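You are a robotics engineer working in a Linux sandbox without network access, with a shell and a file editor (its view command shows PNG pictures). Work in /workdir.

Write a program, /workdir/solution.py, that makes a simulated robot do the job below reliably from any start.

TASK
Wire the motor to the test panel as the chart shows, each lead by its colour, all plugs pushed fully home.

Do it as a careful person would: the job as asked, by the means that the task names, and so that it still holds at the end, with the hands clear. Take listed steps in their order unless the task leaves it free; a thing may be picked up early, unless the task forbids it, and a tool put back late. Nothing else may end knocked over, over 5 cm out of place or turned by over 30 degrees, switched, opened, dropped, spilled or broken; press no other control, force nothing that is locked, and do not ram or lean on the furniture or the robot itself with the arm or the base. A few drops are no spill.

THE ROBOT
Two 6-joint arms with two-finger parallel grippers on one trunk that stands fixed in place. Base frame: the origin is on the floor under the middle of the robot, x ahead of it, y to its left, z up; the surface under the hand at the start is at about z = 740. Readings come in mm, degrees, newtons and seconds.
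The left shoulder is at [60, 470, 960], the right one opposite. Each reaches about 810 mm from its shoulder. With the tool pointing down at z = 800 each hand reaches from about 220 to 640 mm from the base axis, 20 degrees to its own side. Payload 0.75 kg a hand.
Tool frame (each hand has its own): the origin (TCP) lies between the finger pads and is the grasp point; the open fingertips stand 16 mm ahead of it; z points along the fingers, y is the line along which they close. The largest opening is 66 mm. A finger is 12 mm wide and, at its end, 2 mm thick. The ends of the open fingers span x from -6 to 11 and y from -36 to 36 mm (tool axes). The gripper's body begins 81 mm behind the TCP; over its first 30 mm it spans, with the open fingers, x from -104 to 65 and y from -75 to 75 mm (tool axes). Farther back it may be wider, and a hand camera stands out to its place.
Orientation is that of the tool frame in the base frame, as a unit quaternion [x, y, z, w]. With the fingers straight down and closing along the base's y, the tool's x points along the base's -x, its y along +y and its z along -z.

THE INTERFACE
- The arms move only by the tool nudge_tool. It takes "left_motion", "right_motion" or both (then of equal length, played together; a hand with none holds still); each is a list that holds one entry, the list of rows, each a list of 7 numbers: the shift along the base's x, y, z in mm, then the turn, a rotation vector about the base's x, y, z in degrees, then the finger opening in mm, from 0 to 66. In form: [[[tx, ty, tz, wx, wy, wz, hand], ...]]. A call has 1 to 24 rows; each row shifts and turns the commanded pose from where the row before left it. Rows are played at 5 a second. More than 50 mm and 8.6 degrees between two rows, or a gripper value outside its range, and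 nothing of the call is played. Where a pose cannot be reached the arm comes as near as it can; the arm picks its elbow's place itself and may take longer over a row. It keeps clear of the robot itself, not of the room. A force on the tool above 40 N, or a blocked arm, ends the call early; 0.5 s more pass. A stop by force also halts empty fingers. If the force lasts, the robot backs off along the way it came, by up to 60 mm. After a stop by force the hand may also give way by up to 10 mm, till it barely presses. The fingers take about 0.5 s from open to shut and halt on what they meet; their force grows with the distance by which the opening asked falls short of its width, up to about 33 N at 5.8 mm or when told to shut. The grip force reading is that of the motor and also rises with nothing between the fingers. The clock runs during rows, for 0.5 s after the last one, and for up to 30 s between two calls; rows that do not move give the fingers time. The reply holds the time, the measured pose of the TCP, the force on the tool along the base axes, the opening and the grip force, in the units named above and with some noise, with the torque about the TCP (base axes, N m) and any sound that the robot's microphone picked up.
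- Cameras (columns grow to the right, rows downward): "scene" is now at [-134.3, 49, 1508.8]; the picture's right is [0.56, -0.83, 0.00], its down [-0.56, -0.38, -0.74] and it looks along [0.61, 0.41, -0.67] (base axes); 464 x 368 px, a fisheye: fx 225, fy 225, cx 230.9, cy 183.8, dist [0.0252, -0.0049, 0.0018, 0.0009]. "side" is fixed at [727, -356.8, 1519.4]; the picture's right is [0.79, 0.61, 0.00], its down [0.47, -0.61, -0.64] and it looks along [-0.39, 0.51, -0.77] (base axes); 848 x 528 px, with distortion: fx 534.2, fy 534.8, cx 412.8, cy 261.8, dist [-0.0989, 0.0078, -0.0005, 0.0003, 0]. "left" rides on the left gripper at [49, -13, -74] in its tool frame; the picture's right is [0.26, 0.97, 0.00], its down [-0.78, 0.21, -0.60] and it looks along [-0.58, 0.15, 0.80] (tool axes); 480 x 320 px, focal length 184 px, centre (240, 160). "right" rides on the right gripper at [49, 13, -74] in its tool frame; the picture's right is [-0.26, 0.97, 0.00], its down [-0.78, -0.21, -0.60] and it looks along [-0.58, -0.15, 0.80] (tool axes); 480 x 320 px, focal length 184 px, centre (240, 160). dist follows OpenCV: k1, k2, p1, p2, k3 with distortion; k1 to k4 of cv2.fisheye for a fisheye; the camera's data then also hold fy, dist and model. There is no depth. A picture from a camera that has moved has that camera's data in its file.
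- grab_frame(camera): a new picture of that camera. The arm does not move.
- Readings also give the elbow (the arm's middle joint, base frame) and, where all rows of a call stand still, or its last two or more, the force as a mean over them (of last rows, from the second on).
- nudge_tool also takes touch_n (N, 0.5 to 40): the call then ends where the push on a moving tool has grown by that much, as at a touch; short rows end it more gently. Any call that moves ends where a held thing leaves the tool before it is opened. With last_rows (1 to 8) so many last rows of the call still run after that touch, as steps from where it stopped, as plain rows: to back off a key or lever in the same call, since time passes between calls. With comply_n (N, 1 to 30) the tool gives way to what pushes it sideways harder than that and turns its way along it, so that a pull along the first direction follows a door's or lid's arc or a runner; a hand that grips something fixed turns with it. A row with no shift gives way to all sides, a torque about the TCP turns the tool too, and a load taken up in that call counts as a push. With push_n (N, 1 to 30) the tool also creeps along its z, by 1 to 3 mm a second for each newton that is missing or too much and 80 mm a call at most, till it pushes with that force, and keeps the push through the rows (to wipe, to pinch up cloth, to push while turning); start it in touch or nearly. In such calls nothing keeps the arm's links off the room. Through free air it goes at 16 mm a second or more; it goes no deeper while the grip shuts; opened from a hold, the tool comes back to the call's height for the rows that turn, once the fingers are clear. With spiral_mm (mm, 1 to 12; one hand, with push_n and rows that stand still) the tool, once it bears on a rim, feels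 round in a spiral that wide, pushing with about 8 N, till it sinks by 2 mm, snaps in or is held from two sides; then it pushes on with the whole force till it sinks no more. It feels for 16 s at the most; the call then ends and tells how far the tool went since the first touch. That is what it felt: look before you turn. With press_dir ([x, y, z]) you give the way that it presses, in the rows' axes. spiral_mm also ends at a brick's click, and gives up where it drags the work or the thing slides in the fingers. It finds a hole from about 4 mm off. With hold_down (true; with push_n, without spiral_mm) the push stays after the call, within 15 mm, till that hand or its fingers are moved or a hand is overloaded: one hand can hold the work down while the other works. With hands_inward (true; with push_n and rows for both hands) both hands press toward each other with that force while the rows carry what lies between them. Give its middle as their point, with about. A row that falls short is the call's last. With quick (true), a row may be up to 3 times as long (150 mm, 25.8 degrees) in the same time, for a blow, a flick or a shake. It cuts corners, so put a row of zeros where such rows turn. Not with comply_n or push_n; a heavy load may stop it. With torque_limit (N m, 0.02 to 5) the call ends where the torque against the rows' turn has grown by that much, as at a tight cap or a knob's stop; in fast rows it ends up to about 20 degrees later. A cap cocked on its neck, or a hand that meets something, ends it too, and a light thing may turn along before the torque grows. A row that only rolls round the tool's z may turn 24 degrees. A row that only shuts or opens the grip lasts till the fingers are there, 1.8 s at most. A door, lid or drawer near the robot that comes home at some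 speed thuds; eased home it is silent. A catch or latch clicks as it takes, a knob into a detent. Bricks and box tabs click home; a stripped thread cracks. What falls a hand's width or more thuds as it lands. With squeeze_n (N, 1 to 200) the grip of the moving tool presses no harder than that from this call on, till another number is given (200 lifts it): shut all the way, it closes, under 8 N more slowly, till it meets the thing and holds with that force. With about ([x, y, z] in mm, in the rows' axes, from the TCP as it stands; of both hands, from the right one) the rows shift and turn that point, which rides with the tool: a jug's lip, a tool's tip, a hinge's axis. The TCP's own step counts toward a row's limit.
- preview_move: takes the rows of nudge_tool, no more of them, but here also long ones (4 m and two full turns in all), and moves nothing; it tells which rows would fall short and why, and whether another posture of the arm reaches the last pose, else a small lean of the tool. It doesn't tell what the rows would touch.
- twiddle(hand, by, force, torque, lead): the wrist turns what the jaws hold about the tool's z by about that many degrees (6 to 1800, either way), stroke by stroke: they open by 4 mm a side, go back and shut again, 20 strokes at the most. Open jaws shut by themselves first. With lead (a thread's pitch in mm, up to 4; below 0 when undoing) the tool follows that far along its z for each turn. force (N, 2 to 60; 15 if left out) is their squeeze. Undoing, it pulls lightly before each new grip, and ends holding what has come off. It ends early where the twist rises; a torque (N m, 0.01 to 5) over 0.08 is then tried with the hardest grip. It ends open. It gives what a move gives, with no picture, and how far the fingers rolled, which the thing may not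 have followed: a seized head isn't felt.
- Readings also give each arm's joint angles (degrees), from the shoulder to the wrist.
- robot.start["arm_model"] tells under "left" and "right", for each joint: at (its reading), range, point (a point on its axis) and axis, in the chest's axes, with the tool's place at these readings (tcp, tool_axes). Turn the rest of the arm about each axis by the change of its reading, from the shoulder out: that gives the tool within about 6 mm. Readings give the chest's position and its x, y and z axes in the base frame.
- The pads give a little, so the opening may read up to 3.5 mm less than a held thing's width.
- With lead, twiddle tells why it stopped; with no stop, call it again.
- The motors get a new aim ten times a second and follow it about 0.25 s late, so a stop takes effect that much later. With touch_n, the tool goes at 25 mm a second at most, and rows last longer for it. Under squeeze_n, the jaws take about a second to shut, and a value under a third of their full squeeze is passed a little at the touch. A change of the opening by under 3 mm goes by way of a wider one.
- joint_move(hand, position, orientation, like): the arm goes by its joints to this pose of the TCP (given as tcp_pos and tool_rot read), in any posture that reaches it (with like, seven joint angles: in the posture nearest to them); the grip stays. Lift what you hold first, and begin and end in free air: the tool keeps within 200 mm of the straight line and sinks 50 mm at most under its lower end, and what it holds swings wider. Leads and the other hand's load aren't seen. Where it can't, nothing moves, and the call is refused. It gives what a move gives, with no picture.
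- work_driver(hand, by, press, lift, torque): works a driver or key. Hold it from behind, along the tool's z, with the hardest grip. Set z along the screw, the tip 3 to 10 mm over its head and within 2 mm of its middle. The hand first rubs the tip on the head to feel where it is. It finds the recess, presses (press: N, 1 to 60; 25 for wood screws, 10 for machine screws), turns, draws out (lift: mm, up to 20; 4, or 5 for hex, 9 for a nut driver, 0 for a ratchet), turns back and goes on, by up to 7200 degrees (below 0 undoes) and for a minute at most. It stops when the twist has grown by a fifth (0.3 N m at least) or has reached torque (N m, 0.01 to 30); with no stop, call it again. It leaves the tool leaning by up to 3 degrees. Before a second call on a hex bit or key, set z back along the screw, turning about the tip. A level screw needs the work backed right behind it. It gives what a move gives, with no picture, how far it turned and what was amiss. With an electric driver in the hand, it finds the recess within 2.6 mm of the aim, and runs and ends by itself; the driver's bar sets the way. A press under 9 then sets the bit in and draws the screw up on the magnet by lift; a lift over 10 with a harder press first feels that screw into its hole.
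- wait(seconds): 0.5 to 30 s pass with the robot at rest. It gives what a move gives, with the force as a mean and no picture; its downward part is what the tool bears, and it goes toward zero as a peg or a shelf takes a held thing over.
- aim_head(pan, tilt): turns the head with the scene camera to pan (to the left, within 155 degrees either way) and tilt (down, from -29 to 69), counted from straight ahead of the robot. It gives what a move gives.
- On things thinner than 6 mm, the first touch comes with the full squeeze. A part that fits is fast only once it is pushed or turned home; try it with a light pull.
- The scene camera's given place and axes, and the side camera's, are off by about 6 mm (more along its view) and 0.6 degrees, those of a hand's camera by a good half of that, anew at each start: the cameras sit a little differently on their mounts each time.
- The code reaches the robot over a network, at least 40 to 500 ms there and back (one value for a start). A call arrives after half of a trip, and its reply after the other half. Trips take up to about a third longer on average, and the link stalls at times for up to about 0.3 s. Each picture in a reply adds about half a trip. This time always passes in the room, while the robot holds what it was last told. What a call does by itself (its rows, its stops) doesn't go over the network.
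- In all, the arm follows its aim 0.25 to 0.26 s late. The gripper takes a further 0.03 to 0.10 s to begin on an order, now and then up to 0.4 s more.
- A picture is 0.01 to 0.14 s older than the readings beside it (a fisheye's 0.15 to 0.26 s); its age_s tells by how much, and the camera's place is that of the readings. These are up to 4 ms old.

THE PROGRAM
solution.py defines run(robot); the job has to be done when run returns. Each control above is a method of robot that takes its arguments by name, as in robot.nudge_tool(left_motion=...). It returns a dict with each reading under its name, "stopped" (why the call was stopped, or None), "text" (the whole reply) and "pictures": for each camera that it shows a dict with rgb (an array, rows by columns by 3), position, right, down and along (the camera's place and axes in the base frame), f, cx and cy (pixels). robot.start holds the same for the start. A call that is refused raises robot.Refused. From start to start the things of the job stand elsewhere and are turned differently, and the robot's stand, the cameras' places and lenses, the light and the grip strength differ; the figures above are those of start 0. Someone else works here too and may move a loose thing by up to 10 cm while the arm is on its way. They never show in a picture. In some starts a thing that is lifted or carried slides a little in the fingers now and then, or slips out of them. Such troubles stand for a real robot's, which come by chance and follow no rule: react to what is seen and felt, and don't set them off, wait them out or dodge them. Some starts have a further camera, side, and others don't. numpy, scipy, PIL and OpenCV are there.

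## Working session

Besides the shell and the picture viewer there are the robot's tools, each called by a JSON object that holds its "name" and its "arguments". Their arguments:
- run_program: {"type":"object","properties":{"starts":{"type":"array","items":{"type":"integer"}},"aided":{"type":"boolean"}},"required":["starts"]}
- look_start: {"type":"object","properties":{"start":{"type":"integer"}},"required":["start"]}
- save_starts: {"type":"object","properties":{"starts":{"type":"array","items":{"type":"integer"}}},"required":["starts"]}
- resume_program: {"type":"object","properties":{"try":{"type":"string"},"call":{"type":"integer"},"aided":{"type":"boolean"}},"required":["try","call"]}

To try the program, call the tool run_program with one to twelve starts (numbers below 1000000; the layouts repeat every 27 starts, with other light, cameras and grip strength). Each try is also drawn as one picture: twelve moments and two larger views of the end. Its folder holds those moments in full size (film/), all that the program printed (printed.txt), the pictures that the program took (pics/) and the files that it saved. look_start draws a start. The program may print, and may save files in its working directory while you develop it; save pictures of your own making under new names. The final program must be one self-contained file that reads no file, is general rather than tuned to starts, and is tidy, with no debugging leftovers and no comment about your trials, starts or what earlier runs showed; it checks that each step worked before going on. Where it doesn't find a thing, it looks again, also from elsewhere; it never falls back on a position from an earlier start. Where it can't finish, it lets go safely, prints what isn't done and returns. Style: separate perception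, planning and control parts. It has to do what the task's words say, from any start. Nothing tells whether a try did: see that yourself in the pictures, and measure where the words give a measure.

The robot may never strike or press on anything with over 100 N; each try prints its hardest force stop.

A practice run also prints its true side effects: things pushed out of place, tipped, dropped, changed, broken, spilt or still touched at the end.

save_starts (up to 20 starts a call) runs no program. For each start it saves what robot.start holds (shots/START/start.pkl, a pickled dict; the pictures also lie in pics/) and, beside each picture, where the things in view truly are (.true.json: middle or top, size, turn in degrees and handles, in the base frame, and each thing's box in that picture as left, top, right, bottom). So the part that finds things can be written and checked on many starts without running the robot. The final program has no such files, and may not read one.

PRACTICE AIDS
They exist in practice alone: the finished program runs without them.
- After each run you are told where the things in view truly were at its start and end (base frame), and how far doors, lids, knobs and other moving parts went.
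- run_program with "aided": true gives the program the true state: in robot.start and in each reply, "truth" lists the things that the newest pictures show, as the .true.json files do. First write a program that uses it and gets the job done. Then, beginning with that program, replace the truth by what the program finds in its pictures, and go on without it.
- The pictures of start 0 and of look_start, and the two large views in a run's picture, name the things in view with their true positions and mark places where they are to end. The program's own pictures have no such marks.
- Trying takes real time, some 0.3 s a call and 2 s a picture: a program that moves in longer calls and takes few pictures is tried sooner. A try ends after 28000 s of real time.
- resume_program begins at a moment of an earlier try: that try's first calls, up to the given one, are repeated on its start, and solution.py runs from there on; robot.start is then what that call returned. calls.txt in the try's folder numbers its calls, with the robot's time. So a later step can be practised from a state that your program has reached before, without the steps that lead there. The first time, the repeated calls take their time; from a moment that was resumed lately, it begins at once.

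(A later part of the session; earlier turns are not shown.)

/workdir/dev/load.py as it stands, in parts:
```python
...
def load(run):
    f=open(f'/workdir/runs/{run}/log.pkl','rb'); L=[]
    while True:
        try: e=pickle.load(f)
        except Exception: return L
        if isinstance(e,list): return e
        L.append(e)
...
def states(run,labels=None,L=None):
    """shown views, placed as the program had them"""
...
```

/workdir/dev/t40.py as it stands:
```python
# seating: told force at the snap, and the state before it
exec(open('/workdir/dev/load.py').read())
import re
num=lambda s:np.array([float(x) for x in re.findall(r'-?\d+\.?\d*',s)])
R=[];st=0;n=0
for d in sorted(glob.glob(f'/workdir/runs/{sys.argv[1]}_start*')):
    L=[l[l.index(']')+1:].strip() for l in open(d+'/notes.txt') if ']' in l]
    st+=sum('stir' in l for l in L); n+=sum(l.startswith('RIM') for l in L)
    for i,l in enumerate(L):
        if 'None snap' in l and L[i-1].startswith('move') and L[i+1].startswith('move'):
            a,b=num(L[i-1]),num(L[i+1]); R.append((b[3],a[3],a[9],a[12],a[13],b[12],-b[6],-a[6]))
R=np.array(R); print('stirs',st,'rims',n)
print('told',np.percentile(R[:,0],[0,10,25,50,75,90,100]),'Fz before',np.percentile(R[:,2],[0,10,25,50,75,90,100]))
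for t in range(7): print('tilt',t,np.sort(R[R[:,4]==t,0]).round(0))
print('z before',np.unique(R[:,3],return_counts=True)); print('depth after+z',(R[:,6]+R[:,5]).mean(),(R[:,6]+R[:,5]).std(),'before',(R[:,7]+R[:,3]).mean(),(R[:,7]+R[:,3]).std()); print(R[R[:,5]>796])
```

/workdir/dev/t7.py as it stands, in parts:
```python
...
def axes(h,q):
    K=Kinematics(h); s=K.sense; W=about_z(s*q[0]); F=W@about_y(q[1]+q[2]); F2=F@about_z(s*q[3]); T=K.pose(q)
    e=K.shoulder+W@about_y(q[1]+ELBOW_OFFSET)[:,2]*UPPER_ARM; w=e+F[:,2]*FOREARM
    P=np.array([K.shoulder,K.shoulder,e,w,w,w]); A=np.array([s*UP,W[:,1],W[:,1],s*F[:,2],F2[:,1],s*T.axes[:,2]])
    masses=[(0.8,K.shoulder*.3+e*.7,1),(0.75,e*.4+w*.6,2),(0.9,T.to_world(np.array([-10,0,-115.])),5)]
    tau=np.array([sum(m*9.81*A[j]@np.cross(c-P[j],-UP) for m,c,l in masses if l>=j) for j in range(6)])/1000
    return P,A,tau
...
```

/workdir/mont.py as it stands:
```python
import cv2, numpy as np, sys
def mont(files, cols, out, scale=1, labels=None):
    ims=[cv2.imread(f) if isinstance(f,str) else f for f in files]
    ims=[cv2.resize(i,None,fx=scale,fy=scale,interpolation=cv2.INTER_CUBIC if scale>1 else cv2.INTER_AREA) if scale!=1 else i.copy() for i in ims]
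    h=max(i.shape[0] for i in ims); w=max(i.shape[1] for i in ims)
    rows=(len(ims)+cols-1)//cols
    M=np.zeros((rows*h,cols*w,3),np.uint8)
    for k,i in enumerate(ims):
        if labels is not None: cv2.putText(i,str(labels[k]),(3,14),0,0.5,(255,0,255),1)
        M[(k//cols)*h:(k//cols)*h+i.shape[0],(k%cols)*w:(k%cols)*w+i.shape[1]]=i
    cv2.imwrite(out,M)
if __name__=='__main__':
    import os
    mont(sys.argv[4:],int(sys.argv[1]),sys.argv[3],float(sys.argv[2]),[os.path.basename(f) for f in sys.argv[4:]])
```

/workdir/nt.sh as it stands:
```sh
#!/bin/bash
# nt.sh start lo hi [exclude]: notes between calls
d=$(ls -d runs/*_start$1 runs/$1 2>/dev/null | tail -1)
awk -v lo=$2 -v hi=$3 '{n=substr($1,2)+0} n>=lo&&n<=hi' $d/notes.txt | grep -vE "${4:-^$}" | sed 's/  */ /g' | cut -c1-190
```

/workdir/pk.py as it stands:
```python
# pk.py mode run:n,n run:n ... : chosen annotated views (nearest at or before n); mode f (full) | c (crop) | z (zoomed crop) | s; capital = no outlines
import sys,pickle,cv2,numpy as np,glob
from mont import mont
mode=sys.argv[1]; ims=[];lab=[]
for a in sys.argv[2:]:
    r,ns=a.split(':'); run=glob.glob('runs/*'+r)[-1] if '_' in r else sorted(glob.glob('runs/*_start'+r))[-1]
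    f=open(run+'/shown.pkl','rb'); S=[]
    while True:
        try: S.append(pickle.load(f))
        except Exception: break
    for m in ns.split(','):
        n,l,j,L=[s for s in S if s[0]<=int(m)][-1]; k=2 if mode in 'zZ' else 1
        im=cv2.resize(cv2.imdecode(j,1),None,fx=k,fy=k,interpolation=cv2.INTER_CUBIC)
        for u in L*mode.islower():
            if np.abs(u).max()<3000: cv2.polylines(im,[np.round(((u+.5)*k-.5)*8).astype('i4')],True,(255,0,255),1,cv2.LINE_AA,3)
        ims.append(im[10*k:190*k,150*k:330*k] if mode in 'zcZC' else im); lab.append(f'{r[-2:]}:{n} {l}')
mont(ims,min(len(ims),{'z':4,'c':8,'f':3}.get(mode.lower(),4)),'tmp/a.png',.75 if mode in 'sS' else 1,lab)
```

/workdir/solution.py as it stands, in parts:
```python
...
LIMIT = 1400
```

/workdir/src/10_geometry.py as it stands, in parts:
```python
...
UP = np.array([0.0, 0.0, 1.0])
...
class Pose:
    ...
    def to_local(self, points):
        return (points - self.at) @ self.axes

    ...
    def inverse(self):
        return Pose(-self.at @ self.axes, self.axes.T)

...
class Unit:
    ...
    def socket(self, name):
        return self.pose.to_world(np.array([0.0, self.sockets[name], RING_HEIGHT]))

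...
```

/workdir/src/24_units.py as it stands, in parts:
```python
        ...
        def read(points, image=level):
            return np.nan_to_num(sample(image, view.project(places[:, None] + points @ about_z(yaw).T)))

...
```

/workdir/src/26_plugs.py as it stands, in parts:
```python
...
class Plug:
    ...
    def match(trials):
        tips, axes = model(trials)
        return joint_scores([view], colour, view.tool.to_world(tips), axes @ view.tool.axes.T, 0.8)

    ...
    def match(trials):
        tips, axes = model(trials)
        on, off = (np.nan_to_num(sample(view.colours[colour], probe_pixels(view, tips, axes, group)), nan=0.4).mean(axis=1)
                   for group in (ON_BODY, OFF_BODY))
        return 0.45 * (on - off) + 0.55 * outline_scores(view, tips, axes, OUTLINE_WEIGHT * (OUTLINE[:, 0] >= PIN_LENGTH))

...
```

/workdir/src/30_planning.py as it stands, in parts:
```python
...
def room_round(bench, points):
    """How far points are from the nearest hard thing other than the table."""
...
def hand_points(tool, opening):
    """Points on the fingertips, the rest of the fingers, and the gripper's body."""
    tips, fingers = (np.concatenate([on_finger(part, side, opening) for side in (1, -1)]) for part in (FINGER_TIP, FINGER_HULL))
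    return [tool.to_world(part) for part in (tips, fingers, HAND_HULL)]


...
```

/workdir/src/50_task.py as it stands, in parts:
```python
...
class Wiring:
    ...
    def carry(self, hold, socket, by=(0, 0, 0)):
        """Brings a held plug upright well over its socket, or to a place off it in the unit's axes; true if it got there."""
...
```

{"name": "run_program", "arguments": {"starts": [1017,1018,1019,1020,1021,1022,1023,1024,1025,1026], "aided": true}}

```text
start 1017: the program ran to its end; ended at 660 s after 404 calls; force stops 0; side effects: none; picture: runs/016_start1017/film.png
truly, at the start (base frame, mm): red test lead middle [527.0, 35.0, 743.0]; red plug middle [465.0, 104.0, 746.0], turned -154.0 degrees; red plug middle [504.0, 125.0, 746.0], turned 34.0 degrees; yellow test lead middle [419.0, 113.0, 742.0]; yellow plug middle [466.0, 244.0, 746.0], turned -3.0 degrees; blue test lead middle [476.0, -196.0, 742.0]; blue plug middle [524.0, -84.0, 746.0], turned 146.0 degrees; blue plug middle [561.0, -108.0, 746.0], turned 143.0 degrees; green test lead middle [538.0, -308.0, 743.0]; green plug middle [497.0, -380.0, 746.0], turned -14.0 degrees; green plug middle [539.0, -391.0, 746.0], turned 165.0 degrees; black test lead middle [394.0, -184.0, 742.0]; black plug middle [356.0, -311.0, 746.0], turned 173.0 degrees; black plug middle [399.0, -316.0, 746.0], turned -6.0 degrees; rewound motor middle [659.0, -326.0, 785.0], turned -78.0 degrees
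truly, at the end (base frame, mm): red test lead middle [615.0, 124.0, 858.0]; red plug middle [610.0, 75.0, 795.0], turned -4.0 degrees; red plug middle [610.0, 205.0, 795.0], turned -114.0 degrees; yellow test lead middle [611.0, 67.0, 822.0]; yellow plug middle [610.0, -100.0, 795.0], turned -8.0 degrees; yellow plug middle [610.0, 255.0, 795.0], turned 162.0 degrees; blue test lead middle [640.0, -277.0, 857.0]; blue plug middle [629.0, -403.0, 795.0], turned 86.0 degrees; blue plug middle [610.0, -150.0, 795.0], turned -26.0 degrees; green test lead middle [649.0, -325.0, 854.0]; green plug middle [610.0, -311.0, 795.0], turned -133.0 degrees; green plug middle [620.0, -360.0, 795.0], turned -110.0 degrees; black test lead middle [621.0, -122.0, 846.0]; black plug middle [601.0, -268.0, 795.0], turned -178.0 degrees; black plug middle [610.0, 25.0, 795.0], turned -157.0 degrees; green work sock middle [553.0, -651.0, 743.0], its own corners (two of the hem, then the upper outer ends) [[369.0, -598.0, 746.0], [550.0, -740.0, 742.0], [755.0, -647.0, 744.0], [719.0, -576.0, 747.0]], the middle of its top edge [526.0, -637.0, 743.0], 100% lying open
All ten plugs are home.
FAILED red@47 FAILED yello@292 wall 891 cpu 78

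start 1018: the program ran to its end; ended at 649 s after 366 calls; force stops 0; side effects: none; picture: runs/016_start1018/film.png
truly, at the start (base frame, mm): red test lead middle [417.0, 146.0, 743.0]; red plug middle [389.0, 223.0, 746.0], turned -167.0 degrees; red plug middle [431.0, 233.0, 746.0], turned -169.0 degrees; yellow test lead middle [338.0, 171.0, 742.0]; yellow plug middle [277.0, 287.0, 746.0], turned -150.0 degrees; yellow plug middle [315.0, 309.0, 746.0], turned 31.0 degrees; blue test lead middle [356.0, -8.0, 744.0]; blue plug middle [418.0, 98.0, 746.0], turned 141.0 degrees; blue plug middle [450.0, 69.0, 746.0], turned 147.0 degrees; green test lead middle [366.0, -233.0, 743.0]; green plug middle [376.0, -316.0, 746.0], turned 25.0 degrees; green plug middle [416.0, -298.0, 746.0], turned -156.0 degrees; black test lead middle [319.0, -79.0, 744.0]; black plug middle [285.0, -203.0, 746.0], turned -178.0 degrees; black plug middle [329.0, -214.0, 746.0], turned 171.0 degrees; rewound motor middle [558.0, -299.0, 785.0], turned -109.0 degrees
truly, at the end (base frame, mm): red test lead middle [507.0, 160.0, 833.0]; red plug middle [510.0, 255.0, 795.0], turned 15.0 degrees; red plug middle [510.0, 125.0, 795.0], turned -13.0 degrees; yellow test lead middle [501.0, 112.0, 828.0]; yellow plug middle [510.0, -50.0, 795.0], turned -28.0 degrees; yellow plug middle [510.0, 305.0, 796.0], turned -82.0 degrees; blue test lead middle [502.0, -227.0, 819.0]; blue plug middle [493.0, -349.0, 795.0], turned -54.0 degrees; blue plug middle [510.0, -100.0, 795.0], turned -99.0 degrees; green test lead middle [548.0, -295.0, 841.0]; green plug middle [524.0, -260.0, 795.0], turned -180.0 degrees; green plug middle [508.0, -307.0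, 795.0], turned -122.0 degrees; black test lead middle [503.0, -94.0, 833.0]; black plug middle [539.0, -219.0, 795.0], turned 146.0 degrees; black plug middle [510.0, 75.0, 795.0], turned 79.0 degrees; green work sock middle [453.0, -601.0, 743.0], its own corners (two of the hem, then the upper outer ends) [[269.0, -548.0, 746.0], [450.0, -690.0, 742.0], [655.0, -597.0, 744.0], [619.0, -526.0, 747.0]], the middle of its top edge [426.0, -586.0, 743.0], 100% lying open
All ten plugs are home.
wall 916 cpu 53

start 1019: the program ran to its end; ended at 547 s after 363 calls; force stops 0; side effects: none; picture: runs/016_start1019/film.png
truly, at the start (base frame, mm): red test lead middle [392.0, 76.0, 744.0]; red plug middle [394.0, 164.0, 746.0], turned 168.0 degrees; red plug middle [415.0, 167.0, 746.0], turned 176.0 degrees; yellow test lead middle [344.0, 61.0, 743.0]; yellow plug middle [268.0, 178.0, 746.0], turned 23.0 degrees; yellow plug middle [311.0, 191.0, 746.0], turned 24.0 degrees; blue test lead middle [390.0, -210.0, 742.0]; blue plug middle [347.0, -96.0, 746.0], turned -170.0 degrees; blue plug middle [390.0, -88.0, 746.0], turned -174.0 degrees; green test lead middle [362.0, -142.0, 747.0]; green plug middle [342.0, -221.0, 746.0], turned 1.0 degrees; green plug middle [386.0, -221.0, 746.0], turned 1.0 degrees; black test lead middle [299.0, -238.0, 742.0]; black plug middle [255.0, -361.0, 746.0], turned 166.0 degrees; black plug middle [298.0, -371.0, 746.0], turned -13.0 degrees; rewound motor middle [575.0, -253.0, 785.0], turned -97.0 degrees
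truly, at the end (base frame, mm): red test lead middle [507.0, 174.0, 818.0]; red plug middle [510.0, 125.0, 795.0], turned -19.0 degrees; red plug middle [510.0, 255.0, 795.0], turned -121.0 degrees; yellow test lead middle [509.0, 121.0, 834.0]; yellow plug middle [510.0, 305.0, 795.0], turned 21.0 degrees; yellow plug middle [510.0, -50.0, 795.0], turned -27.0 degrees; blue test lead middle [535.0, -220.0, 841.0]; blue plug middle [510.0, -100.0, 795.0], turned -20.0 degrees; blue plug middle [521.0, -315.0, 795.0], turned -50.0 degrees; green test lead middle [562.0, -258.0, 839.0]; green plug middle [533.0, -222.0, 795.0], turned -176.0 degrees; green plug middle [527.0, -272.0, 795.0], turned -87.0 degrees; black test lead middle [522.0, -63.0, 815.0]; black plug middle [539.0, -178.0, 795.0], turned 179.0 degrees; black plug middle [510.0, 75.0, 795.0], turned -3.0 degrees; green work sock middle [453.0, -601.0, 743.0], its own corners (two of the hem, then the upper outer ends) [[269.0, -548.0, 746.0], [450.0, -690.0, 742.0], [655.0, -597.0, 744.0], [619.0, -526.0, 747.0]], the middle of its top edge [426.0, -586.0, 743.0], 100% lying open
All ten plugs are home.
wall 872 cpu 56

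start 1020: the program ran to its end; ended at 587 s after 379 calls; force stops 0; side effects: none; picture: runs/016_start1020/film.png
truly, at the start (base frame, mm): red test lead middle [406.0, 250.0, 743.0]; red plug middle [418.0, 342.0, 746.0], turned 158.0 degrees; red plug middle [459.0, 327.0, 746.0], turned -15.0 degrees; yellow test lead middle [325.0, 224.0, 742.0]; yellow plug middle [279.0, 353.0, 746.0], turned -171.0 degrees; yellow plug middle [322.0, 361.0, 746.0], turned 11.0 degrees; blue test lead middle [433.0, 5.0, 742.0]; blue plug middle [378.0, 115.0, 746.0], turned -164.0 degrees; blue plug middle [420.0, 127.0, 746.0], turned -167.0 degrees; green test lead middle [414.0, -211.0, 743.0]; green plug middle [389.0, -290.0, 746.0], turned -2.0 degrees; green plug middle [432.0, -292.0, 746.0], turned 177.0 degrees; black test lead middle [273.0, -172.0, 742.0]; black plug middle [256.0, -303.0, 746.0], turned -178.0 degrees; black plug middle [300.0, -302.0, 746.0], turned 3.0 degrees; rewound motor middle [550.0, -212.0, 785.0], turned -81.0 degrees
truly, at the end (base frame, mm): red test lead middle [542.0, 238.0, 866.0]; red plug middle [510.0, 175.0, 795.0], turned 14.0 degrees; red plug middle [510.0, 305.0, 795.0], turned -9.0 degrees; yellow test lead middle [500.0, 162.0, 827.0]; yellow plug middle [510.0, 0.0, 795.0], turned -27.0 degrees; yellow plug middle [510.0, 355.0, 795.0], turned 168.0 degrees; blue test lead middle [499.0, -176.0, 816.0]; blue plug middle [510.0, -50.0, 795.0], turned -23.0 degrees; blue plug middle [517.0, -287.0, 795.0], turned -139.0 degrees; green test lead middle [535.0, -228.0, 849.0]; green plug middle [510.0, -243.0, 795.0], turned -174.0 degrees; green plug middle [502.0, -194.0, 795.0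], turned -164.0 degrees; black test lead middle [502.0, -31.0, 816.0]; black plug middle [495.0, -151.0, 795.0], turned 174.0 degrees; black plug middle [510.0, 125.0, 795.0], turned 24.0 degrees; rewound motor middle [550.0, -212.0, 785.0], turned -81.0 degrees
All ten plugs are home.
FAILED black@302 wall 829 cpu 68

start 1021: the program ran to its end; ended at 698 s after 417 calls; force stops 0; side effects: none; picture: runs/016_start1021/film.png
truly, at the start (base frame, mm): red test lead middle [341.0, 281.0, 743.0]; red plug middle [330.0, 373.0, 746.0], turned 172.0 degrees; red plug middle [374.0, 368.0, 746.0], turned -1.0 degrees; yellow test lead middle [271.0, 151.0, 742.0]; yellow plug middle [238.0, 283.0, 746.0], turned -176.0 degrees; yellow plug middle [282.0, 288.0, 746.0], turned 3.0 degrees; blue test lead middle [310.0, 41.0, 743.0]; blue plug middle [357.0, 149.0, 746.0], turned 147.0 degrees; blue plug middle [393.0, 136.0, 746.0], turned 144.0 degrees; green test lead middle [304.0, -92.0, 743.0]; green plug middle [311.0, -174.0, 746.0], turned 19.0 degrees; green plug middle [352.0, -159.0, 746.0], turned -162.0 degrees; black test lead middle [293.0, -151.0, 746.0]; black plug middle [225.0, -263.0, 746.0], turned 161.0 degrees; black plug middle [267.0, -277.0, 746.0], turned -18.0 degrees; rewound motor middle [494.0, -175.0, 785.0], turned -81.0 degrees
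truly, at the end (base frame, mm): red test lead middle [454.0, 274.0, 814.0]; red plug middle [460.0, 225.0, 795.0], turned -19.0 degrees; red plug middle [460.0, 355.0, 796.0], turned -136.0 degrees; yellow test lead middle [455.0, 214.0, 822.0]; yellow plug middle [460.0, 50.0, 795.0], turned -9.0 degrees; yellow plug middle [460.0, 405.0, 795.0], turned -173.0 degrees; blue test lead middle [458.0, -127.0, 845.0]; blue plug middle [460.0, -250.0, 795.0], turned 119.0 degrees; blue plug middle [460.0, 0.0, 795.0], turned -18.0 degrees; green test lead middle [481.0, -166.0, 841.0]; green plug middle [445.0, -157.0, 795.0], turned -148.0 degrees; green plug middle [453.0, -206.0, 795.0], turned -84.0 degrees; black test lead middle [447.0, -6.0, 825.0]; black plug middle [438.0, -114.0, 795.0], turned 170.0 degrees; black plug middle [460.0, 175.0, 795.0], turned -133.0 degrees; green work sock middle [403.0, -501.0, 743.0], its own corners (two of the hem, then the upper outer ends) [[219.0, -448.0, 746.0], [400.0, -590.0, 742.0], [605.0, -497.0, 744.0], [569.0, -426.0, 747.0]], the middle of its top edge [377.0, -486.0, 743.0], 100% lying open
All ten plugs are home.
MISSED red@74 FAILED red@95 FAILED black@339 wall 1009 cpu 75

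start 1022: the program ran to its end; ended at 740 s after 429 calls; force stops 0; side effects: none; picture: runs/016_start1022/film.png
truly, at the start (base frame, mm): red test lead middle [463.0, 151.0, 743.0]; red plug middle [413.0, 229.0, 746.0], turned -162.0 degrees; red plug middle [454.0, 243.0, 746.0], turned 28.0 degrees; yellow test lead middle [337.0, 77.0, 742.0]; yellow plug middle [299.0, 209.0, 746.0], turned -174.0 degrees; yellow plug middle [343.0, 215.0, 746.0], turned 8.0 degrees; blue test lead middle [467.0, 2.0, 743.0]; blue plug middle [441.0, 113.0, 746.0], turned -175.0 degrees; blue plug middle [471.0, 129.0, 746.0], turned -180.0 degrees; green test lead middle [500.0, -127.0, 743.0]; green plug middle [455.0, -196.0, 746.0], turned -17.0 degrees; green plug middle [497.0, -209.0, 746.0], turned 162.0 degrees; black test lead middle [394.0, -79.0, 743.0]; black plug middle [306.0, -181.0, 746.0], turned 147.0 degrees; black plug middle [334.0, -191.0, 746.0], turned 142.0 degrees; rewound motor middle [627.0, -226.0, 785.0], turned -81.0 degrees
truly, at the end (base frame, mm): red test lead middle [558.0, 224.0, 816.0]; red plug middle [560.0, 175.0, 795.0], turned -8.0 degrees; red plug middle [560.0, 305.0, 795.0], turned -146.0 degrees; yellow test lead middle [556.0, 163.0, 825.0]; yellow plug middle [560.0, 0.0, 795.0], turned -27.0 degrees; yellow plug middle [560.0, 355.0, 795.0], turned -178.0 degrees; blue test lead middle [569.0, -166.0, 831.0]; blue plug middle [594.0, -302.0, 795.0], turned 1.0 degrees; blue plug middle [560.0, -50.0, 795.0], turned -29.0 degrees; green test lead middle [615.0, -229.0, 847.0]; green plug middle [587.0, -258.0, 795.0], turned 167.0 degrees; green plug middle [579.0, -209.0, 795.0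], turned -132.0 degrees; black test lead middle [556.0, -31.0, 818.0]; black plug middle [572.0, -165.0, 795.0], turned -172.0 degrees; black plug middle [560.0, 125.0, 795.0], turned -158.0 degrees; green work sock middle [503.0, -551.0, 743.0], its own corners (two of the hem, then the upper outer ends) [[319.0, -498.0, 746.0], [500.0, -640.0, 742.0], [705.0, -547.0, 744.0], [669.0, -476.0, 747.0]], the middle of its top edge [476.0, -537.0, 743.0], 100% lying open
All ten plugs are home.
FAILED red@86 FAILED blue@232 FAILED black@350 wall 1056 cpu 71

start 1023: the program ran to its end; ended at 776 s after 399 calls; force stops 0; side effects: none; picture: runs/016_start1023/film.png
truly, at the start (base frame, mm): red test lead middle [512.0, 248.0, 743.0]; red plug middle [463.0, 314.0, 746.0], turned -141.0 degrees; red plug middle [497.0, 342.0, 746.0], turned 40.0 degrees; yellow test lead middle [278.0, 296.0, 740.0]; yellow plug middle [346.0, 415.0, 746.0], turned -40.0 degrees; yellow plug middle [380.0, 387.0, 746.0], turned -40.0 degrees; blue test lead middle [451.0, -21.0, 742.0]; blue plug middle [402.0, 57.0, 746.0], turned -149.0 degrees; blue plug middle [440.0, 80.0, 746.0], turned -154.0 degrees; green test lead middle [457.0, -115.0, 743.0]; green plug middle [412.0, -185.0, 746.0], turned -17.0 degrees; green plug middle [454.0, -198.0, 746.0], turned 162.0 degrees; black test lead middle [335.0, -143.0, 742.0]; black plug middle [297.0, -269.0, 746.0], turned 172.0 degrees; black plug middle [340.0, -275.0, 746.0], turned -6.0 degrees; rewound motor middle [577.0, -157.0, 785.0], turned -91.0 degrees
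truly, at the end (base frame, mm): red test lead middle [554.0, 294.0, 866.0]; red plug middle [560.0, 355.0, 795.0], turned 2.0 degrees; red plug middle [560.0, 225.0, 795.0], turned -22.0 degrees; yellow test lead middle [561.0, 213.0, 845.0]; yellow plug middle [560.0, 50.0, 795.0], turned -2.0 degrees; yellow plug middle [560.0, 405.0, 795.0], turned -175.0 degrees; blue test lead middle [555.0, -107.0, 841.0]; blue plug middle [560.0, 0.0, 796.0], turned 7.0 degrees; blue plug middle [530.0, -226.0, 795.0], turned -32.0 degrees; green test lead middle [545.0, -146.0, 865.0]; green plug middle [531.0, -182.0, 795.0], turned 133.0 degrees; green plug middle [532.0, -132.0, 795.0], turned -151.0 degrees; black test lead middle [553.0, 20.0, 815.0]; black plug middle [532.0, -88.0, 795.0], turned -177.0 degrees; black plug middle [560.0, 175.0, 795.0], turned 50.0 degrees; green work sock middle [503.0, -501.0, 743.0], its own corners (two of the hem, then the upper outer ends) [[319.0, -448.0, 746.0], [500.0, -590.0, 742.0], [705.0, -497.0, 744.0], [669.0, -426.0, 747.0]], the middle of its top edge [477.0, -486.0, 743.0], 100% lying open
All ten plugs are home.
FAILED green@139 FAILED black@322 wall 1030 cpu 84

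start 1024: the program ran to its end; ended at 685 s after 439 calls; force stops 0; side effects: none; picture: runs/016_start1024/film.png
truly, at the start (base frame, mm): red test lead middle [461.0, 162.0, 743.0]; red plug middle [422.0, 246.0, 746.0], turned -170.0 degrees; red plug middle [465.0, 255.0, 746.0], turned 16.0 degrees; yellow test lead middle [374.0, 95.0, 742.0]; yellow plug middle [305.0, 214.0, 746.0], turned -161.0 degrees; yellow plug middle [346.0, 229.0, 746.0], turned 22.0 degrees; blue test lead middle [530.0, -73.0, 760.0]; blue plug middle [435.0, -4.0, 746.0], turned 40.0 degrees; blue plug middle [469.0, 24.0, 746.0], turned 40.0 degrees; green test lead middle [480.0, -120.0, 743.0]; green plug middle [451.0, -198.0, 746.0], turned -5.0 degrees; green plug middle [494.0, -202.0, 746.0], turned 175.0 degrees; black test lead middle [318.0, -210.0, 742.0]; black plug middle [371.0, -331.0, 746.0], turned -147.0 degrees; black plug middle [408.0, -306.0, 746.0], turned 35.0 degrees; rewound motor middle [598.0, -232.0, 785.0], turned -94.0 degrees
truly, at the end (base frame, mm): red test lead middle [558.0, 224.0, 814.0]; red plug middle [560.0, 175.0, 795.0], turned -8.0 degrees; yellow test lead middle [553.0, 163.0, 827.0]; yellow plug middle [560.0, 0.0, 795.0], turned -28.0 degrees; yellow plug middle [560.0, 355.0, 795.0], turned 179.0 degrees; blue test lead middle [564.0, -169.0, 838.0]; blue plug middle [560.0, -50.0, 795.0], turned -11.0 degrees; blue plug middle [548.0, -298.0, 795.0], turned -16.0 degrees; green test lead middle [580.0, -243.0, 852.0]; green plug middle [552.0, -254.0, 795.0], turned -161.0 degrees; green plug middle [555.0, -204.0, 795.0], turned -153.0 degrees; black test lead middle [577.0, -23.0,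 832.0]; black plug middle [558.0, -160.0, 795.0], turned -177.0 degrees; black plug middle [560.0, 125.0, 795.0], turned 28.0 degrees; green work sock middle [503.0, -551.0, 743.0], its own corners (two of the hem, then the upper outer ends) [[319.0, -498.0, 746.0], [500.0, -640.0, 742.0], [705.0, -547.0, 744.0], [669.0, -476.0, 747.0]], the middle of its top edge [476.0, -537.0, 743.0], 100% lying open; green work sock middle [502.0, -696.0, 743.0], its own corners (two of the hem, then the upper outer ends) [[320.0, -637.0, 746.0], [496.0, -785.0, 742.0], [704.0, -699.0, 744.0], [670.0, -627.0, 747.0]], the middle of its top edge [476.0, -681.0, 743.0], 100% lying open
All ten plugs are home.
MISSED red@71 MISSED red@83 MISSED red@99 FAILED red@119 FAILED black@363 wall 1013 cpu 83

start 1025: the program ran to its end; ended at 782 s after 423 calls; force stops 0; side effects: none; picture: runs/016_start1025/film.png
truly, at the start (base frame, mm): red test lead middle [426.0, 75.0, 744.0]; red plug middle [398.0, 163.0, 746.0], turned -177.0 degrees; red plug middle [441.0, 168.0, 746.0], turned -175.0 degrees; yellow test lead middle [400.0, 120.0, 742.0]; yellow plug middle [375.0, 256.0, 746.0], turned 179.0 degrees; yellow plug middle [419.0, 255.0, 746.0], turned 4.0 degrees; blue test lead middle [368.0, -196.0, 742.0]; blue plug middle [389.0, -75.0, 746.0], turned 161.0 degrees; blue plug middle [430.0, -90.0, 746.0], turned -20.0 degrees; green test lead middle [526.0, -211.0, 743.0]; green plug middle [461.0, -264.0, 746.0], turned -35.0 degrees; green plug middle [497.0, -289.0, 746.0], turned 144.0 degrees; black test lead middle [343.0, -267.0, 742.0]; black plug middle [398.0, -386.0, 746.0], turned -144.0 degrees; black plug middle [436.0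, -364.0, 746.0], turned -142.0 degrees; rewound motor middle [655.0, -334.0, 785.0], turned -91.0 degrees
truly, at the end (base frame, mm): red test lead middle [613.0, 128.0, 857.0]; red plug middle [610.0, 75.0, 795.0], turned -23.0 degrees; red plug middle [610.0, 205.0, 795.0], turned -24.0 degrees; yellow test lead middle [599.0, 58.0, 818.0]; yellow plug middle [610.0, -100.0, 795.0], turned -2.0 degrees; yellow plug middle [610.0, 255.0, 795.0], turned -145.0 degrees; blue test lead middle [612.0, -285.0, 825.0]; blue plug middle [610.0, -150.0, 795.0], turned -19.0 degrees; blue plug middle [609.0, -402.0, 795.0], turned -177.0 degrees; green test lead middle [641.0, -338.0, 860.0]; green plug middle [611.0, -308.0, 795.0], turned -173.0 degrees; green plug middle [610.0, -358.0, 795.0], turned 178.0 degrees; black test lead middle [624.0, -107.0, 822.0]; black plug middle [611.0, -264.0, 795.0], turned 158.0 degrees; black plug middle [610.0, 25.0, 795.0], turned 42.0 degrees; green work sock middle [553.0, -651.0, 743.0], its own corners (two of the hem, then the upper outer ends) [[369.0, -598.0, 746.0], [550.0, -740.0, 742.0], [755.0, -647.0, 744.0], [719.0, -576.0, 747.0]], the middle of its top edge [527.0, -636.0, 743.0], 100% lying open
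All ten plugs are home.
FAILED yello@272 FAILED yello@298 FAILED yello@382 wall 1007 cpu 75

start 1026: the program ran to its end; ended at 654 s after 405 calls; force stops 0; side effects: none; picture: runs/016_start1026/film.png
truly, at the start (base frame, mm): red test lead middle [364.0, 362.0, 743.0]; red plug middle [401.0, 448.0, 746.0], turned 142.0 degrees; red plug middle [436.0, 421.0, 746.0], turned -32.0 degrees; yellow test lead middle [261.0, 289.0, 742.0]; yellow plug middle [268.0, 426.0, 746.0], turned 167.0 degrees; yellow plug middle [311.0, 417.0, 746.0], turned -12.0 degrees; blue test lead middle [400.0, 63.0, 743.0]; blue plug middle [420.0, 184.0, 746.0], turned -19.0 degrees; blue plug middle [461.0, 169.0, 746.0], turned -21.0 degrees; green test lead middle [422.0, -7.0, 744.0]; green plug middle [391.0, -81.0, 746.0], turned -34.0 degrees; green plug middle [432.0, -92.0, 746.0], turned -6.0 degrees; black test lead middle [250.0, 5.0, 742.0]; black plug middle [283.0, -123.0, 746.0], turned -156.0 degrees; black plug middle [323.0, -105.0, 746.0], turned -156.0 degrees; rewound motor middle [537.0, -132.0, 785.0], turned -96.0 degrees
truly, at the end (base frame, mm): red test lead middle [529.0, 336.0, 875.0]; red plug middle [510.0, 405.0, 795.0], turned -28.0 degrees; yellow test lead middle [500.0, 259.0, 825.0]; yellow plug middle [510.0, 100.0, 795.0], turned -23.0 degrees; blue test lead middle [476.0, -58.0, 814.0]; blue plug middle [510.0, 50.0, 795.0], turned 11.0 degrees; blue plug middle [485.0, -196.0, 795.0], turned -47.0 degrees; green test lead middle [522.0, -136.0, 851.0]; green plug middle [490.0, -152.0, 795.0], turned 142.0 degrees; green plug middle [495.0, -102.0, 795.0], turned 156.0 degrees; black test lead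 middle [515.0, 89.0, 833.0]; black plug middle [500.0, -58.0, 795.0], turned 146.0 degrees; black plug middle [510.0, 225.0, 795.0], turned -77.0 degrees; green work sock middle [453.0, -451.0, 743.0], its own corners (two of the hem, then the upper outer ends) [[269.0, -398.0, 746.0], [450.0, -540.0, 742.0], [655.0, -447.0, 744.0], [619.0, -376.0, 747.0]], the middle of its top edge [427.0, -436.0, 743.0], 100% lying open; green work sock middle [452.0, -596.0, 743.0], its own corners (two of the hem, then the upper outer ends) [[270.0, -537.0, 746.0], [446.0, -684.0, 742.0], [654.0, -599.0, 744.0], [621.0, -527.0, 747.0]], the middle of its top edge [426.0, -580.0, 743.0], 100% lying open
All ten plugs are home.
MISSED blue@204 FAILED blue@266 wall 1024 cpu 76
```

```bash
cd /workdir && mkdir -p bak/s016 && cp src/* bak/s016/ && cat > final.sh <<'EOF'
#!/bin/bash
# final build: no dev lines
cat src/*.py | grep -v '# dev$' > solution.py; python3 -m py_compile solution.py && wc -l solution.py; grep -nE '\b(note|tell|show|true_near|tell_hold|_L|LIMIT|_tb)\b[(.]' solution.py; python3 -m pyflakes solution.py 2>/dev/null
EOF
chmod +x final.sh; for s in 1024 1026; do grep "standing AMMETER" runs/016_start$s/notes.txt | tail -2; done; python3 dev/t41.py 016 2>&1 | tail -30; python3 dev/t40.py 016; cat runs/016_start1024/printed.txt; ls runs/016_start1024
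```

```text
[427 658s]    standing AMMETER OUT rise -1.5 tilt 4 sc 0.60 true [560. 355. 795.] 0
[427 658s]    standing AMMETER IN rise -2.0 tilt 3 sc 0.71 true [560. 305. 795.] 0
[396 637s]    standing AMMETER OUT rise -1.8 tilt 7 sc 0.66 true [510. 455. 795.] 0
[396 637s]    standing AMMETER IN rise -2.0 tilt 3 sc 0.75 true [510. 405. 795.] 0
016_start1017 []
016_start1018 []
016_start1019 []
016_start1020 ['jump black plug 28@302 z780', 'jump black plug 17@303 z1003']
016_start1021 ['jump black plug 11@162 z839', 'jump black plug 11@192 z836', 'jump black plug 13@339 z779']
016_start1022 ['jump blue plug 9@232 z777']
016_start1023 ['jump green plug 13@139 z785', 'jump green plug 12@140 z930', 'jump black plug 19@322 z783']
016_start1024 ['jump black plug 19@363 z783', 'jump black plug 19@364 z1004']
016_start1025 ['jump red plug 16@55 z827', 'jump yellow plug 6@382 z782', 'slide[205 slant 51.3->54.2 along -0.8 across -4.3']
016_start1026 ['jump blue plug 17@151 z836', 'jump blue plug 15@241 z821', 'jump black plug 15@241 z821', 'jump blue plug 20@266 z778', 'slide[74 slant 50.7->57.1 along 0.7 across -4.0', 'slide[228 slant 63.8->55.7 along 0.1 across 3.5']
stirs 18 rims 0
told [ 7.4   8.68  9.2  10.1  10.83 13.6  16.  ] Fz before [ 7.3   9.    9.47 10.45 11.62 13.92 17.  ]
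tilt 0 [ 8.  8.  8.  9.  9.  9. 10. 10. 10. 10. 10. 10. 10. 10. 11. 11.]
tilt 1 [ 7.  7.  8.  8.  8.  8.  9.  9.  9.  9.  9.  9.  9.  9.  9.  9.  9.  9.  9.  9.  9.  9.  9. 10. 10. 10. 10. 10. 10. 10. 10. 10. 10. 10. 10. 10. 10. 11. 11. 11. 12. 12.]
tilt 2 [ 8.  9.  9. 10. 10. 10. 10. 10. 10. 10. 10. 10. 10. 10. 10. 10. 10. 10. 11. 11. 11. 12. 12. 12. 12. 13.]
tilt 3 [10. 13. 13. 13. 13. 14. 14. 14. 14. 14. 15. 15. 15. 16.]
tilt 4 [14. 16.]
tilt 5 []
tilt 6 []
z before (array([797., 798., 799., 800., 801., 802.]), array([21, 18, 36, 23,  1,  1]))
depth after+z 813.6790000000001 0.5271233252285471 before 813.684 0.48800000000000804
[[ 16.   15.6  17.  799.    3.  797.   18.2  15.6]
 [ 12.2   9.5  11.9 799.    2.  797.   17.2  14.5]]
All ten plugs are home.
MISSED red@71 MISSED red@83 MISSED red@99 FAILED red@119 FAILED black@363 wall 1013 cpu 83
calls.txt
film
film.png
log.pkl
notes.txt
pics
printed.txt
shown.pkl
solution.py
state.pkl
```

```bash
cd /workdir && ./nt.sh 016_start1024 55 125 'arrive|fit|feel|trim' | cut -c1-140
```

```text
[55 84s] standing SUPPLY LIVE rise -0.4 tilt 1 sc 0.72 true [560. 175. 795.] 1
[55 84s] HOME red SUPPLY LIVE
[57 88s] red [484.3 250.7 746. ] hd 121 dip -0 sc 0.61 bu 0.00 room 20 20 true [490. 248. 746.] tilt 90 err [-8.3 7. 0. ]
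[57 88s] PICK red AMMETER IN ('left', 'body', 62, 12, -12, (1, 6)) 4.5 [484.3 250.7 746. ]
[61 99s] red [484.1 251.2 746. ] hd 119 dip -0 sc 0.66 bu 0.00 room 8 20 true [490. 248. 746.] tilt 90 err [-8.4 7.5 0. ]
[61 99s] pick ('body', 62, 12, -12, (1, 6)) 4.5 moved 0.7 twist 1.8
[63 102s] red [484.3 251.5 746. ] hd 121 dip -0 sc 0.72 bu 0.00 room 8 20 true [490. 248. 746.] tilt 90 err [-8.3 7.8 0. ]
[63 102s] pick ('body', 62, 12, -12, (1, 6)) 4.5 moved 0.5 twist 1.2
[66 108s] down [ -5.1 -0.2 -15.3] F [ 3.4 -1.2 18.4]
[68 110s] shut 0.0 F [-10.2 6.2 0.3] middle [-2.7 0.3 31.7]
[71 113s] MISSED red
[73 116s] red [484. 251.1 746. ] hd 121 dip -0 sc 0.60 bu 0.00 room 20 20 true [490. 248. 746.] tilt 90 err [-8.6 7.4 0. ]
[73 116s] PICK red AMMETER IN ('left', 'body', 62, 0, -12, (1, 6)) 5.5 [484. 251.1 746. ]
[76 121s] red [484.2 251.2 746. ] hd 119 dip -0 sc 0.69 bu 0.00 room 8 20 true [490. 248. 746.] tilt 90 err [-8.3 7.6 0. ]
[76 121s] pick ('body', 62, 0, -12, (1, 6)) 5.5 moved 0.1 twist 1.6
[78 124s] red [484. 251.8 746. ] hd 121 dip -0 sc 0.75 bu 0.00 room 8 20 true [490. 248. 746.] tilt 90 err [-8.6 8.1 0. ]
[78 124s] pick ('body', 62, 0, -12, (1, 6)) 5.5 moved 0.6 twist 1.9
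[79 127s] down [-0.2 -0.7 -6.3] F [-16.9 10.5 10.3]
[81 128s] shut 9.8 F [10.6 -8.2 1.5] middle [ 0.7 1.9 18.6]
[82 130s] ! stopped in row 4 (left hand): the held thing left the tool; the commanded pose is now the measured one None []
[83 131s] MISSED red
[85 134s] red [482.4 251.3 746. ] hd 120 dip -0 sc 0.63 bu 0.00 room 20 20 true [489. 248. 746.] tilt 90 err [-9.1 7.6 0. ]
[85 134s] PICK red AMMETER IN ('left', 'body', 62, 0, -12, (6, 6)) 5.5 [482.4 251.3 746. ]
[88 140s] red [482.9 251.3 746. ] hd 118 dip -0 sc 0.68 bu 0.00 room 8 20 true [489. 248. 746.] tilt 90 err [-8.4 7.8 0. ]
[88 140s] pick ('body', 62, -12, 0, (1, 6)) 3.5 moved 2.9 twist 15.6
[90 143s] red [483. 251.5 746. ] hd 120 dip -0 sc 0.70 bu 0.00 room 20 20 true [489. 248. 746.] tilt 90 err [-8.5 7.8 0. ]
[90 143s] pick ('body', 62, 0, -12, (1, 6)) 5.5 moved 1.6 twist 15.2
[92 148s] red [482.6 251.4 746. ] hd 119 dip -0 sc 0.74 bu 0.00 room 8 20 true [489. 248. 746.] tilt 90 err [-8.9 7.7 0. ]
[92 148s] pick ('body', 62, 0, -12, (1, 6)) 5.5 moved 0.7 twist 1.4
[94 152s] down [-0.8 0.9 -6.5] F [-20.9 13.1 12.7]
[96 153s] shut 0.0 F [-7.9 5.2 0.7] middle [ 0.4 0.7 24.1]
[99 157s] MISSED red
[101 159s] red [482.2 250.3 746. ] hd 120 dip -0 sc 0.62 bu 0.00 room 20 20 true [488. 246. 746.] tilt 90 err [-8.3 8.6 0. ]
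[101 159s] PICK red AMMETER IN ('left', 'pin', 115, 0, 0, (6, 6)) 5.5 [482.2 250.3 746. ]
[104 165s] red [482.3 250.4 746. ] hd 120 dip -0 sc 0.63 bu 0.00 room 20 20 true [488. 246. 746.] tilt 90 err [-8.2 8.7 0. ]
[104 165s] pick ('pin', 115, 0, 0, (6, 6)) 5.5 moved 0.5 twist 0.8
[106 168s] red [482.1 249.9 746. ] hd 120 dip -0 sc 0.62 bu 0.00 room 20 20 true [488. 246. 746.] tilt 90 err [-8.4 8.2 0. ]
[106 168s] pick ('pin', 115, 0, 0, (6, 6)) 5.5 moved 0.7 twist 0.5
[110 175s] down [ 2.9 -0.3 0.7] F [-10.7 8.4 19. ]
[112 176s] shut 2.4 F [0.5 0.2 0.9] middle [-22.4 3.1 24.9]
[113 178s] put down (array([432.6, 260. , 746. ]), np.float64(79.19861387649446))
[119 186s] FAILED red AMMETER IN
[121 189s] red [467.3 256.7 746. ] hd 127 dip -0 sc 0.61 bu 0.00 room 20 20 true [473. 253. 746.] tilt 90 err [-8.7 7.7 0. ]
[121 189s] PICK red AMMETER IN ('left', 'body', 62, 0, -12, (6, 6)) 5.5 [467.3 256.7 746. ]
[124 194s] red [467.4 256.8 746. ] hd 126 dip -0 sc 0.67 bu 0.00 room 8 20 true [473. 253. 746.] tilt 90 err [-8.5 7.8 0. ]
[124 194s] pick ('body', 62, 0, -12, (1, 6)) 5.5 moved 2.5 twist 0.8
```

```bash
cd /workdir && python3 pk.py f 016_start1024:57,63,78,92 && ./nt.sh 016_start1024 63 96 'fit|red' | cut -c1-140
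```

```text
[63 102s] pick ('body', 62, 12, -12, (1, 6)) 4.5 moved 0.5 twist 1.2
[64 105s] trim was [ 1.5 -2.5 -3.4] now [-0.4 0. 0.7] True
[65 107s] feel 18.4 of 19.4: behind 17.0 [ 4.4 -2.4 21. ]
[66 108s] down [ -5.1 -0.2 -15.3] F [ 3.4 -1.2 18.4]
[68 110s] shut 0.0 F [-10.2 6.2 0.3] middle [-2.7 0.3 31.7]
[75 121s] arrive [ 1.7 0.4 -0.3 -0.3 -0.1 -0.4]
[76 121s] pick ('body', 62, 0, -12, (1, 6)) 5.5 moved 0.1 twist 1.6
[77 124s] arrive [0.1 0.5 2. 0. 0. 0.3]
[78 124s] pick ('body', 62, 0, -12, (1, 6)) 5.5 moved 0.6 twist 1.9
[79 127s] feel 25.8 of 26.8: behind 5.2 [-16.9 10.5 10.3]
[79 127s] down [-0.2 -0.7 -6.3] F [-16.9 10.5 10.3]
[81 128s] shut 9.8 F [10.6 -8.2 1.5] middle [ 0.7 1.9 18.6]
[87 140s] arrive [ 0.1 -0.1 -7.4 0.1 0.2 0.4]
[88 140s] pick ('body', 62, -12, 0, (1, 6)) 3.5 moved 2.9 twist 15.6
[89 143s] arrive [-0.1 0.7 1.6 0.5 -0.4 -0.6]
[90 143s] pick ('body', 62, 0, -12, (1, 6)) 5.5 moved 1.6 twist 15.2
[91 148s] arrive [-1.3 1.3 -0.5 -0.2 0.6 0.3]
[92 148s] pick ('body', 62, 0, -12, (1, 6)) 5.5 moved 0.7 twist 1.4
[93 150s] trim was [ 1. -1.6 -4.3] now [ 0.8 -0.5 0.3] False
[94 152s] feel 18.7 of 19.7: behind 5.5 [-20.9 13.1 12.7]
[94 152s] down [-0.8 0.9 -6.5] F [-20.9 13.1 12.7]
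[96 153s] shut 0.0 F [-7.9 5.2 0.7] middle [ 0.4 0.7 24.1]
```

View /workdir/tmp/a.png

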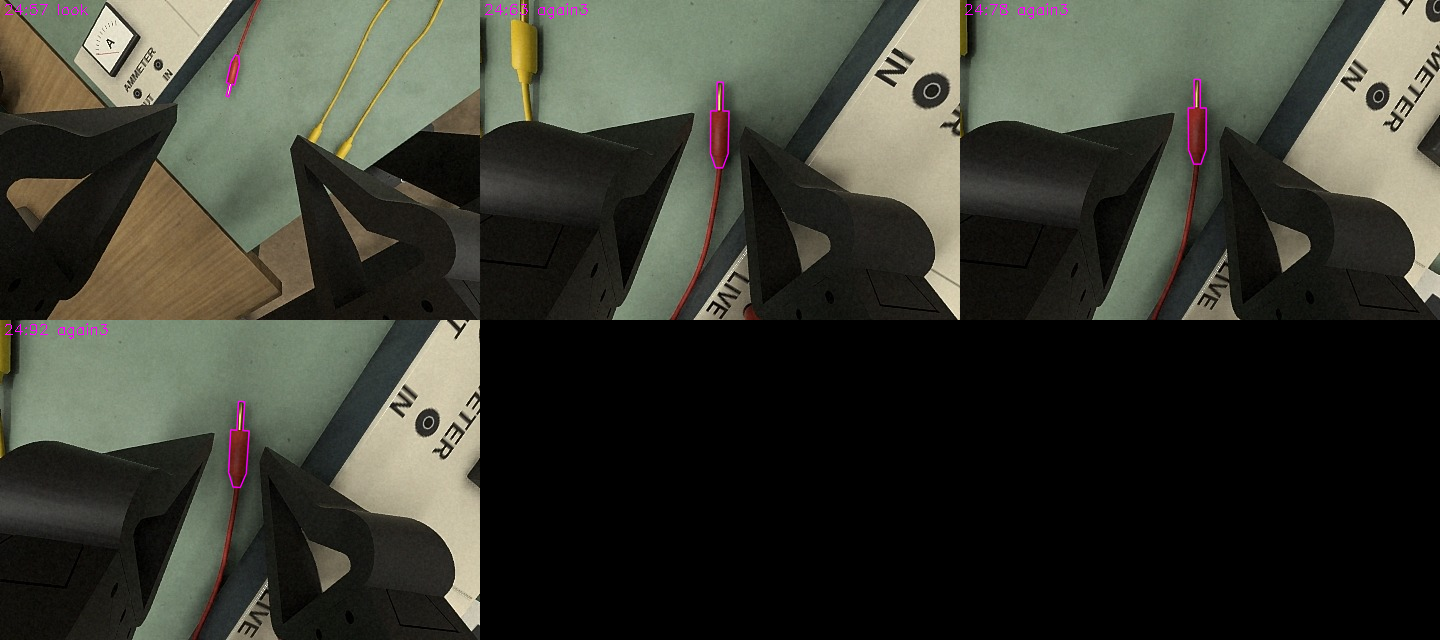

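```bash
cd /workdir && cat > dev/t42.py <<'EOF'
# what is near the hand at early touches
exec(open('/workdir/dev/load.py').read())
import re
for d in sorted(sum([glob.glob(f'/workdir/runs/{a}_start*') for a in sys.argv[1:]],[])):
    run=d.split('/')[-1]; N=[]
    for l in open(d+'/notes.txt'):
        m=re.match(r'\[(\d+) .*down \[(.*?)\]',l)
        if m and float(m.group(2).split()[2])<-3.5: N.append((int(m.group(1)),m.group(2)))
    if not N: continue
    L=load(run); S=list(states(run,['again'],L))
    for n,txt in N:
        v=[s for s in S if s.n<n][-1]; h=v.hand
        rd=lambda r: Pose(np.array(r[h+'_tcp_pos'],float),Rotation.from_quat(r[h+'_tool_rot']).as_matrix())
        tool=v.tool.carry(rd(L[v.n-1][2]).inverse().carry(rd(L[n][2])))
        b=v.bench; out=[]
        for name in b.seated:
            p=tool.to_local(b.socket(name)+UP*38)
            if np.linalg.norm(p)<200: out.append((name,p.round(0)))
        P=hand_points(tool,L[n][2][h+'_width'])
        print(run,n,txt,'room',[room_round(b,p).min().round(0) for p in P],'up',tool.axes[2].round(2),out)
EOF
python3 dev/t42.py 014 015 016
```

```text
014_start0 244 -0.6  0.8 -4.4 room [np.float64(89.0), np.float64(54.0), np.float64(19.0)] up [ 0.65  0.2  -0.74] []
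014_start1 182 -1.8  1.9 -7.6 room [np.float64(112.0), np.float64(79.0), np.float64(33.0)] up [ 0.65 -0.   -0.76] [('ROTOR IN', array([  -5., -180.,  -82.]))]
014_start5 407  0.2 -1.5 -3.6 room [np.float64(89.0), np.float64(38.0), np.float64(14.0)] up [ 0.47  0.   -0.88] [('LAMP IN', array([-32., 100., -88.])), ('LAMP OUT', array([ -67.,   70., -106.])), ('ROTOR OUT', array([-134.,   32., -141.])), ('SUPPLY NEUTRAL', array([ 55., 177., -42.]))]
014_start6 34  1.5  0.3 -3.7 room [np.float64(102.0), np.float64(85.0), np.float64(61.0)] up [ 0.63 -0.02 -0.77] []
015_start12 238 -0.  -2.9 -4.8 room [np.float64(87.0), np.float64(32.0), np.float64(12.0)] up [ 0.46  0.02 -0.89] [('ROTOR OUT', array([-106.,  -40., -126.])), ('LAMP OUT', array([ -62.,   44., -101.])), ('ROTOR IN', array([-104.,  -84., -126.]))]
015_start13 380  -0.8   1.  -11.  room [np.float64(30.0), np.float64(4.0), np.float64(6.0)] up [ 0.47  0.01 -0.88] [('LAMP IN', array([ -82.,   32., -106.])), ('SUPPLY LIVE', array([ 66.,  80., -26.])), ('LAMP OUT', array([-125.,   19., -129.])), ('SUPPLY NEUTRAL', array([ 24.,  66., -49.]))]
016_start1020 136  1.8 -1.4 -4.9 room [np.float64(2.0), np.float64(6.0), np.float64(57.0)] up [-0.15 -0.38 -0.91] [('ROTOR IN', array([-15., -65., -18.]))]
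016_start1024 66  -5.1  -0.2 -15.3 room [np.float64(32.0), np.float64(0.0), np.float64(6.0)] up [ 0.42 -0.18 -0.89] [('SUPPLY LIVE', array([-45.,  30., -83.]))]
016_start1024 79 -0.2 -0.7 -6.3 room [np.float64(34.0), np.float64(7.0), np.float64(8.0)] up [ 0.47  0.01 -0.88] [('SUPPLY LIVE', array([-40.,  47., -90.]))]
016_start1024 94 -0.8  0.9 -6.5 room [np.float64(35.0), np.float64(7.0), np.float64(6.0)] up [ 0.47 -0.   -0.88] [('SUPPLY LIVE', array([-39.,  46., -89.]))]
016_start1024 127 -2.2  3.6 -5.2 room [np.float64(44.0), np.float64(13.0), np.float64(16.0)] up [ 0.46  0.01 -0.89] [('SUPPLY LIVE', array([-51.,  49., -95.]))]
```

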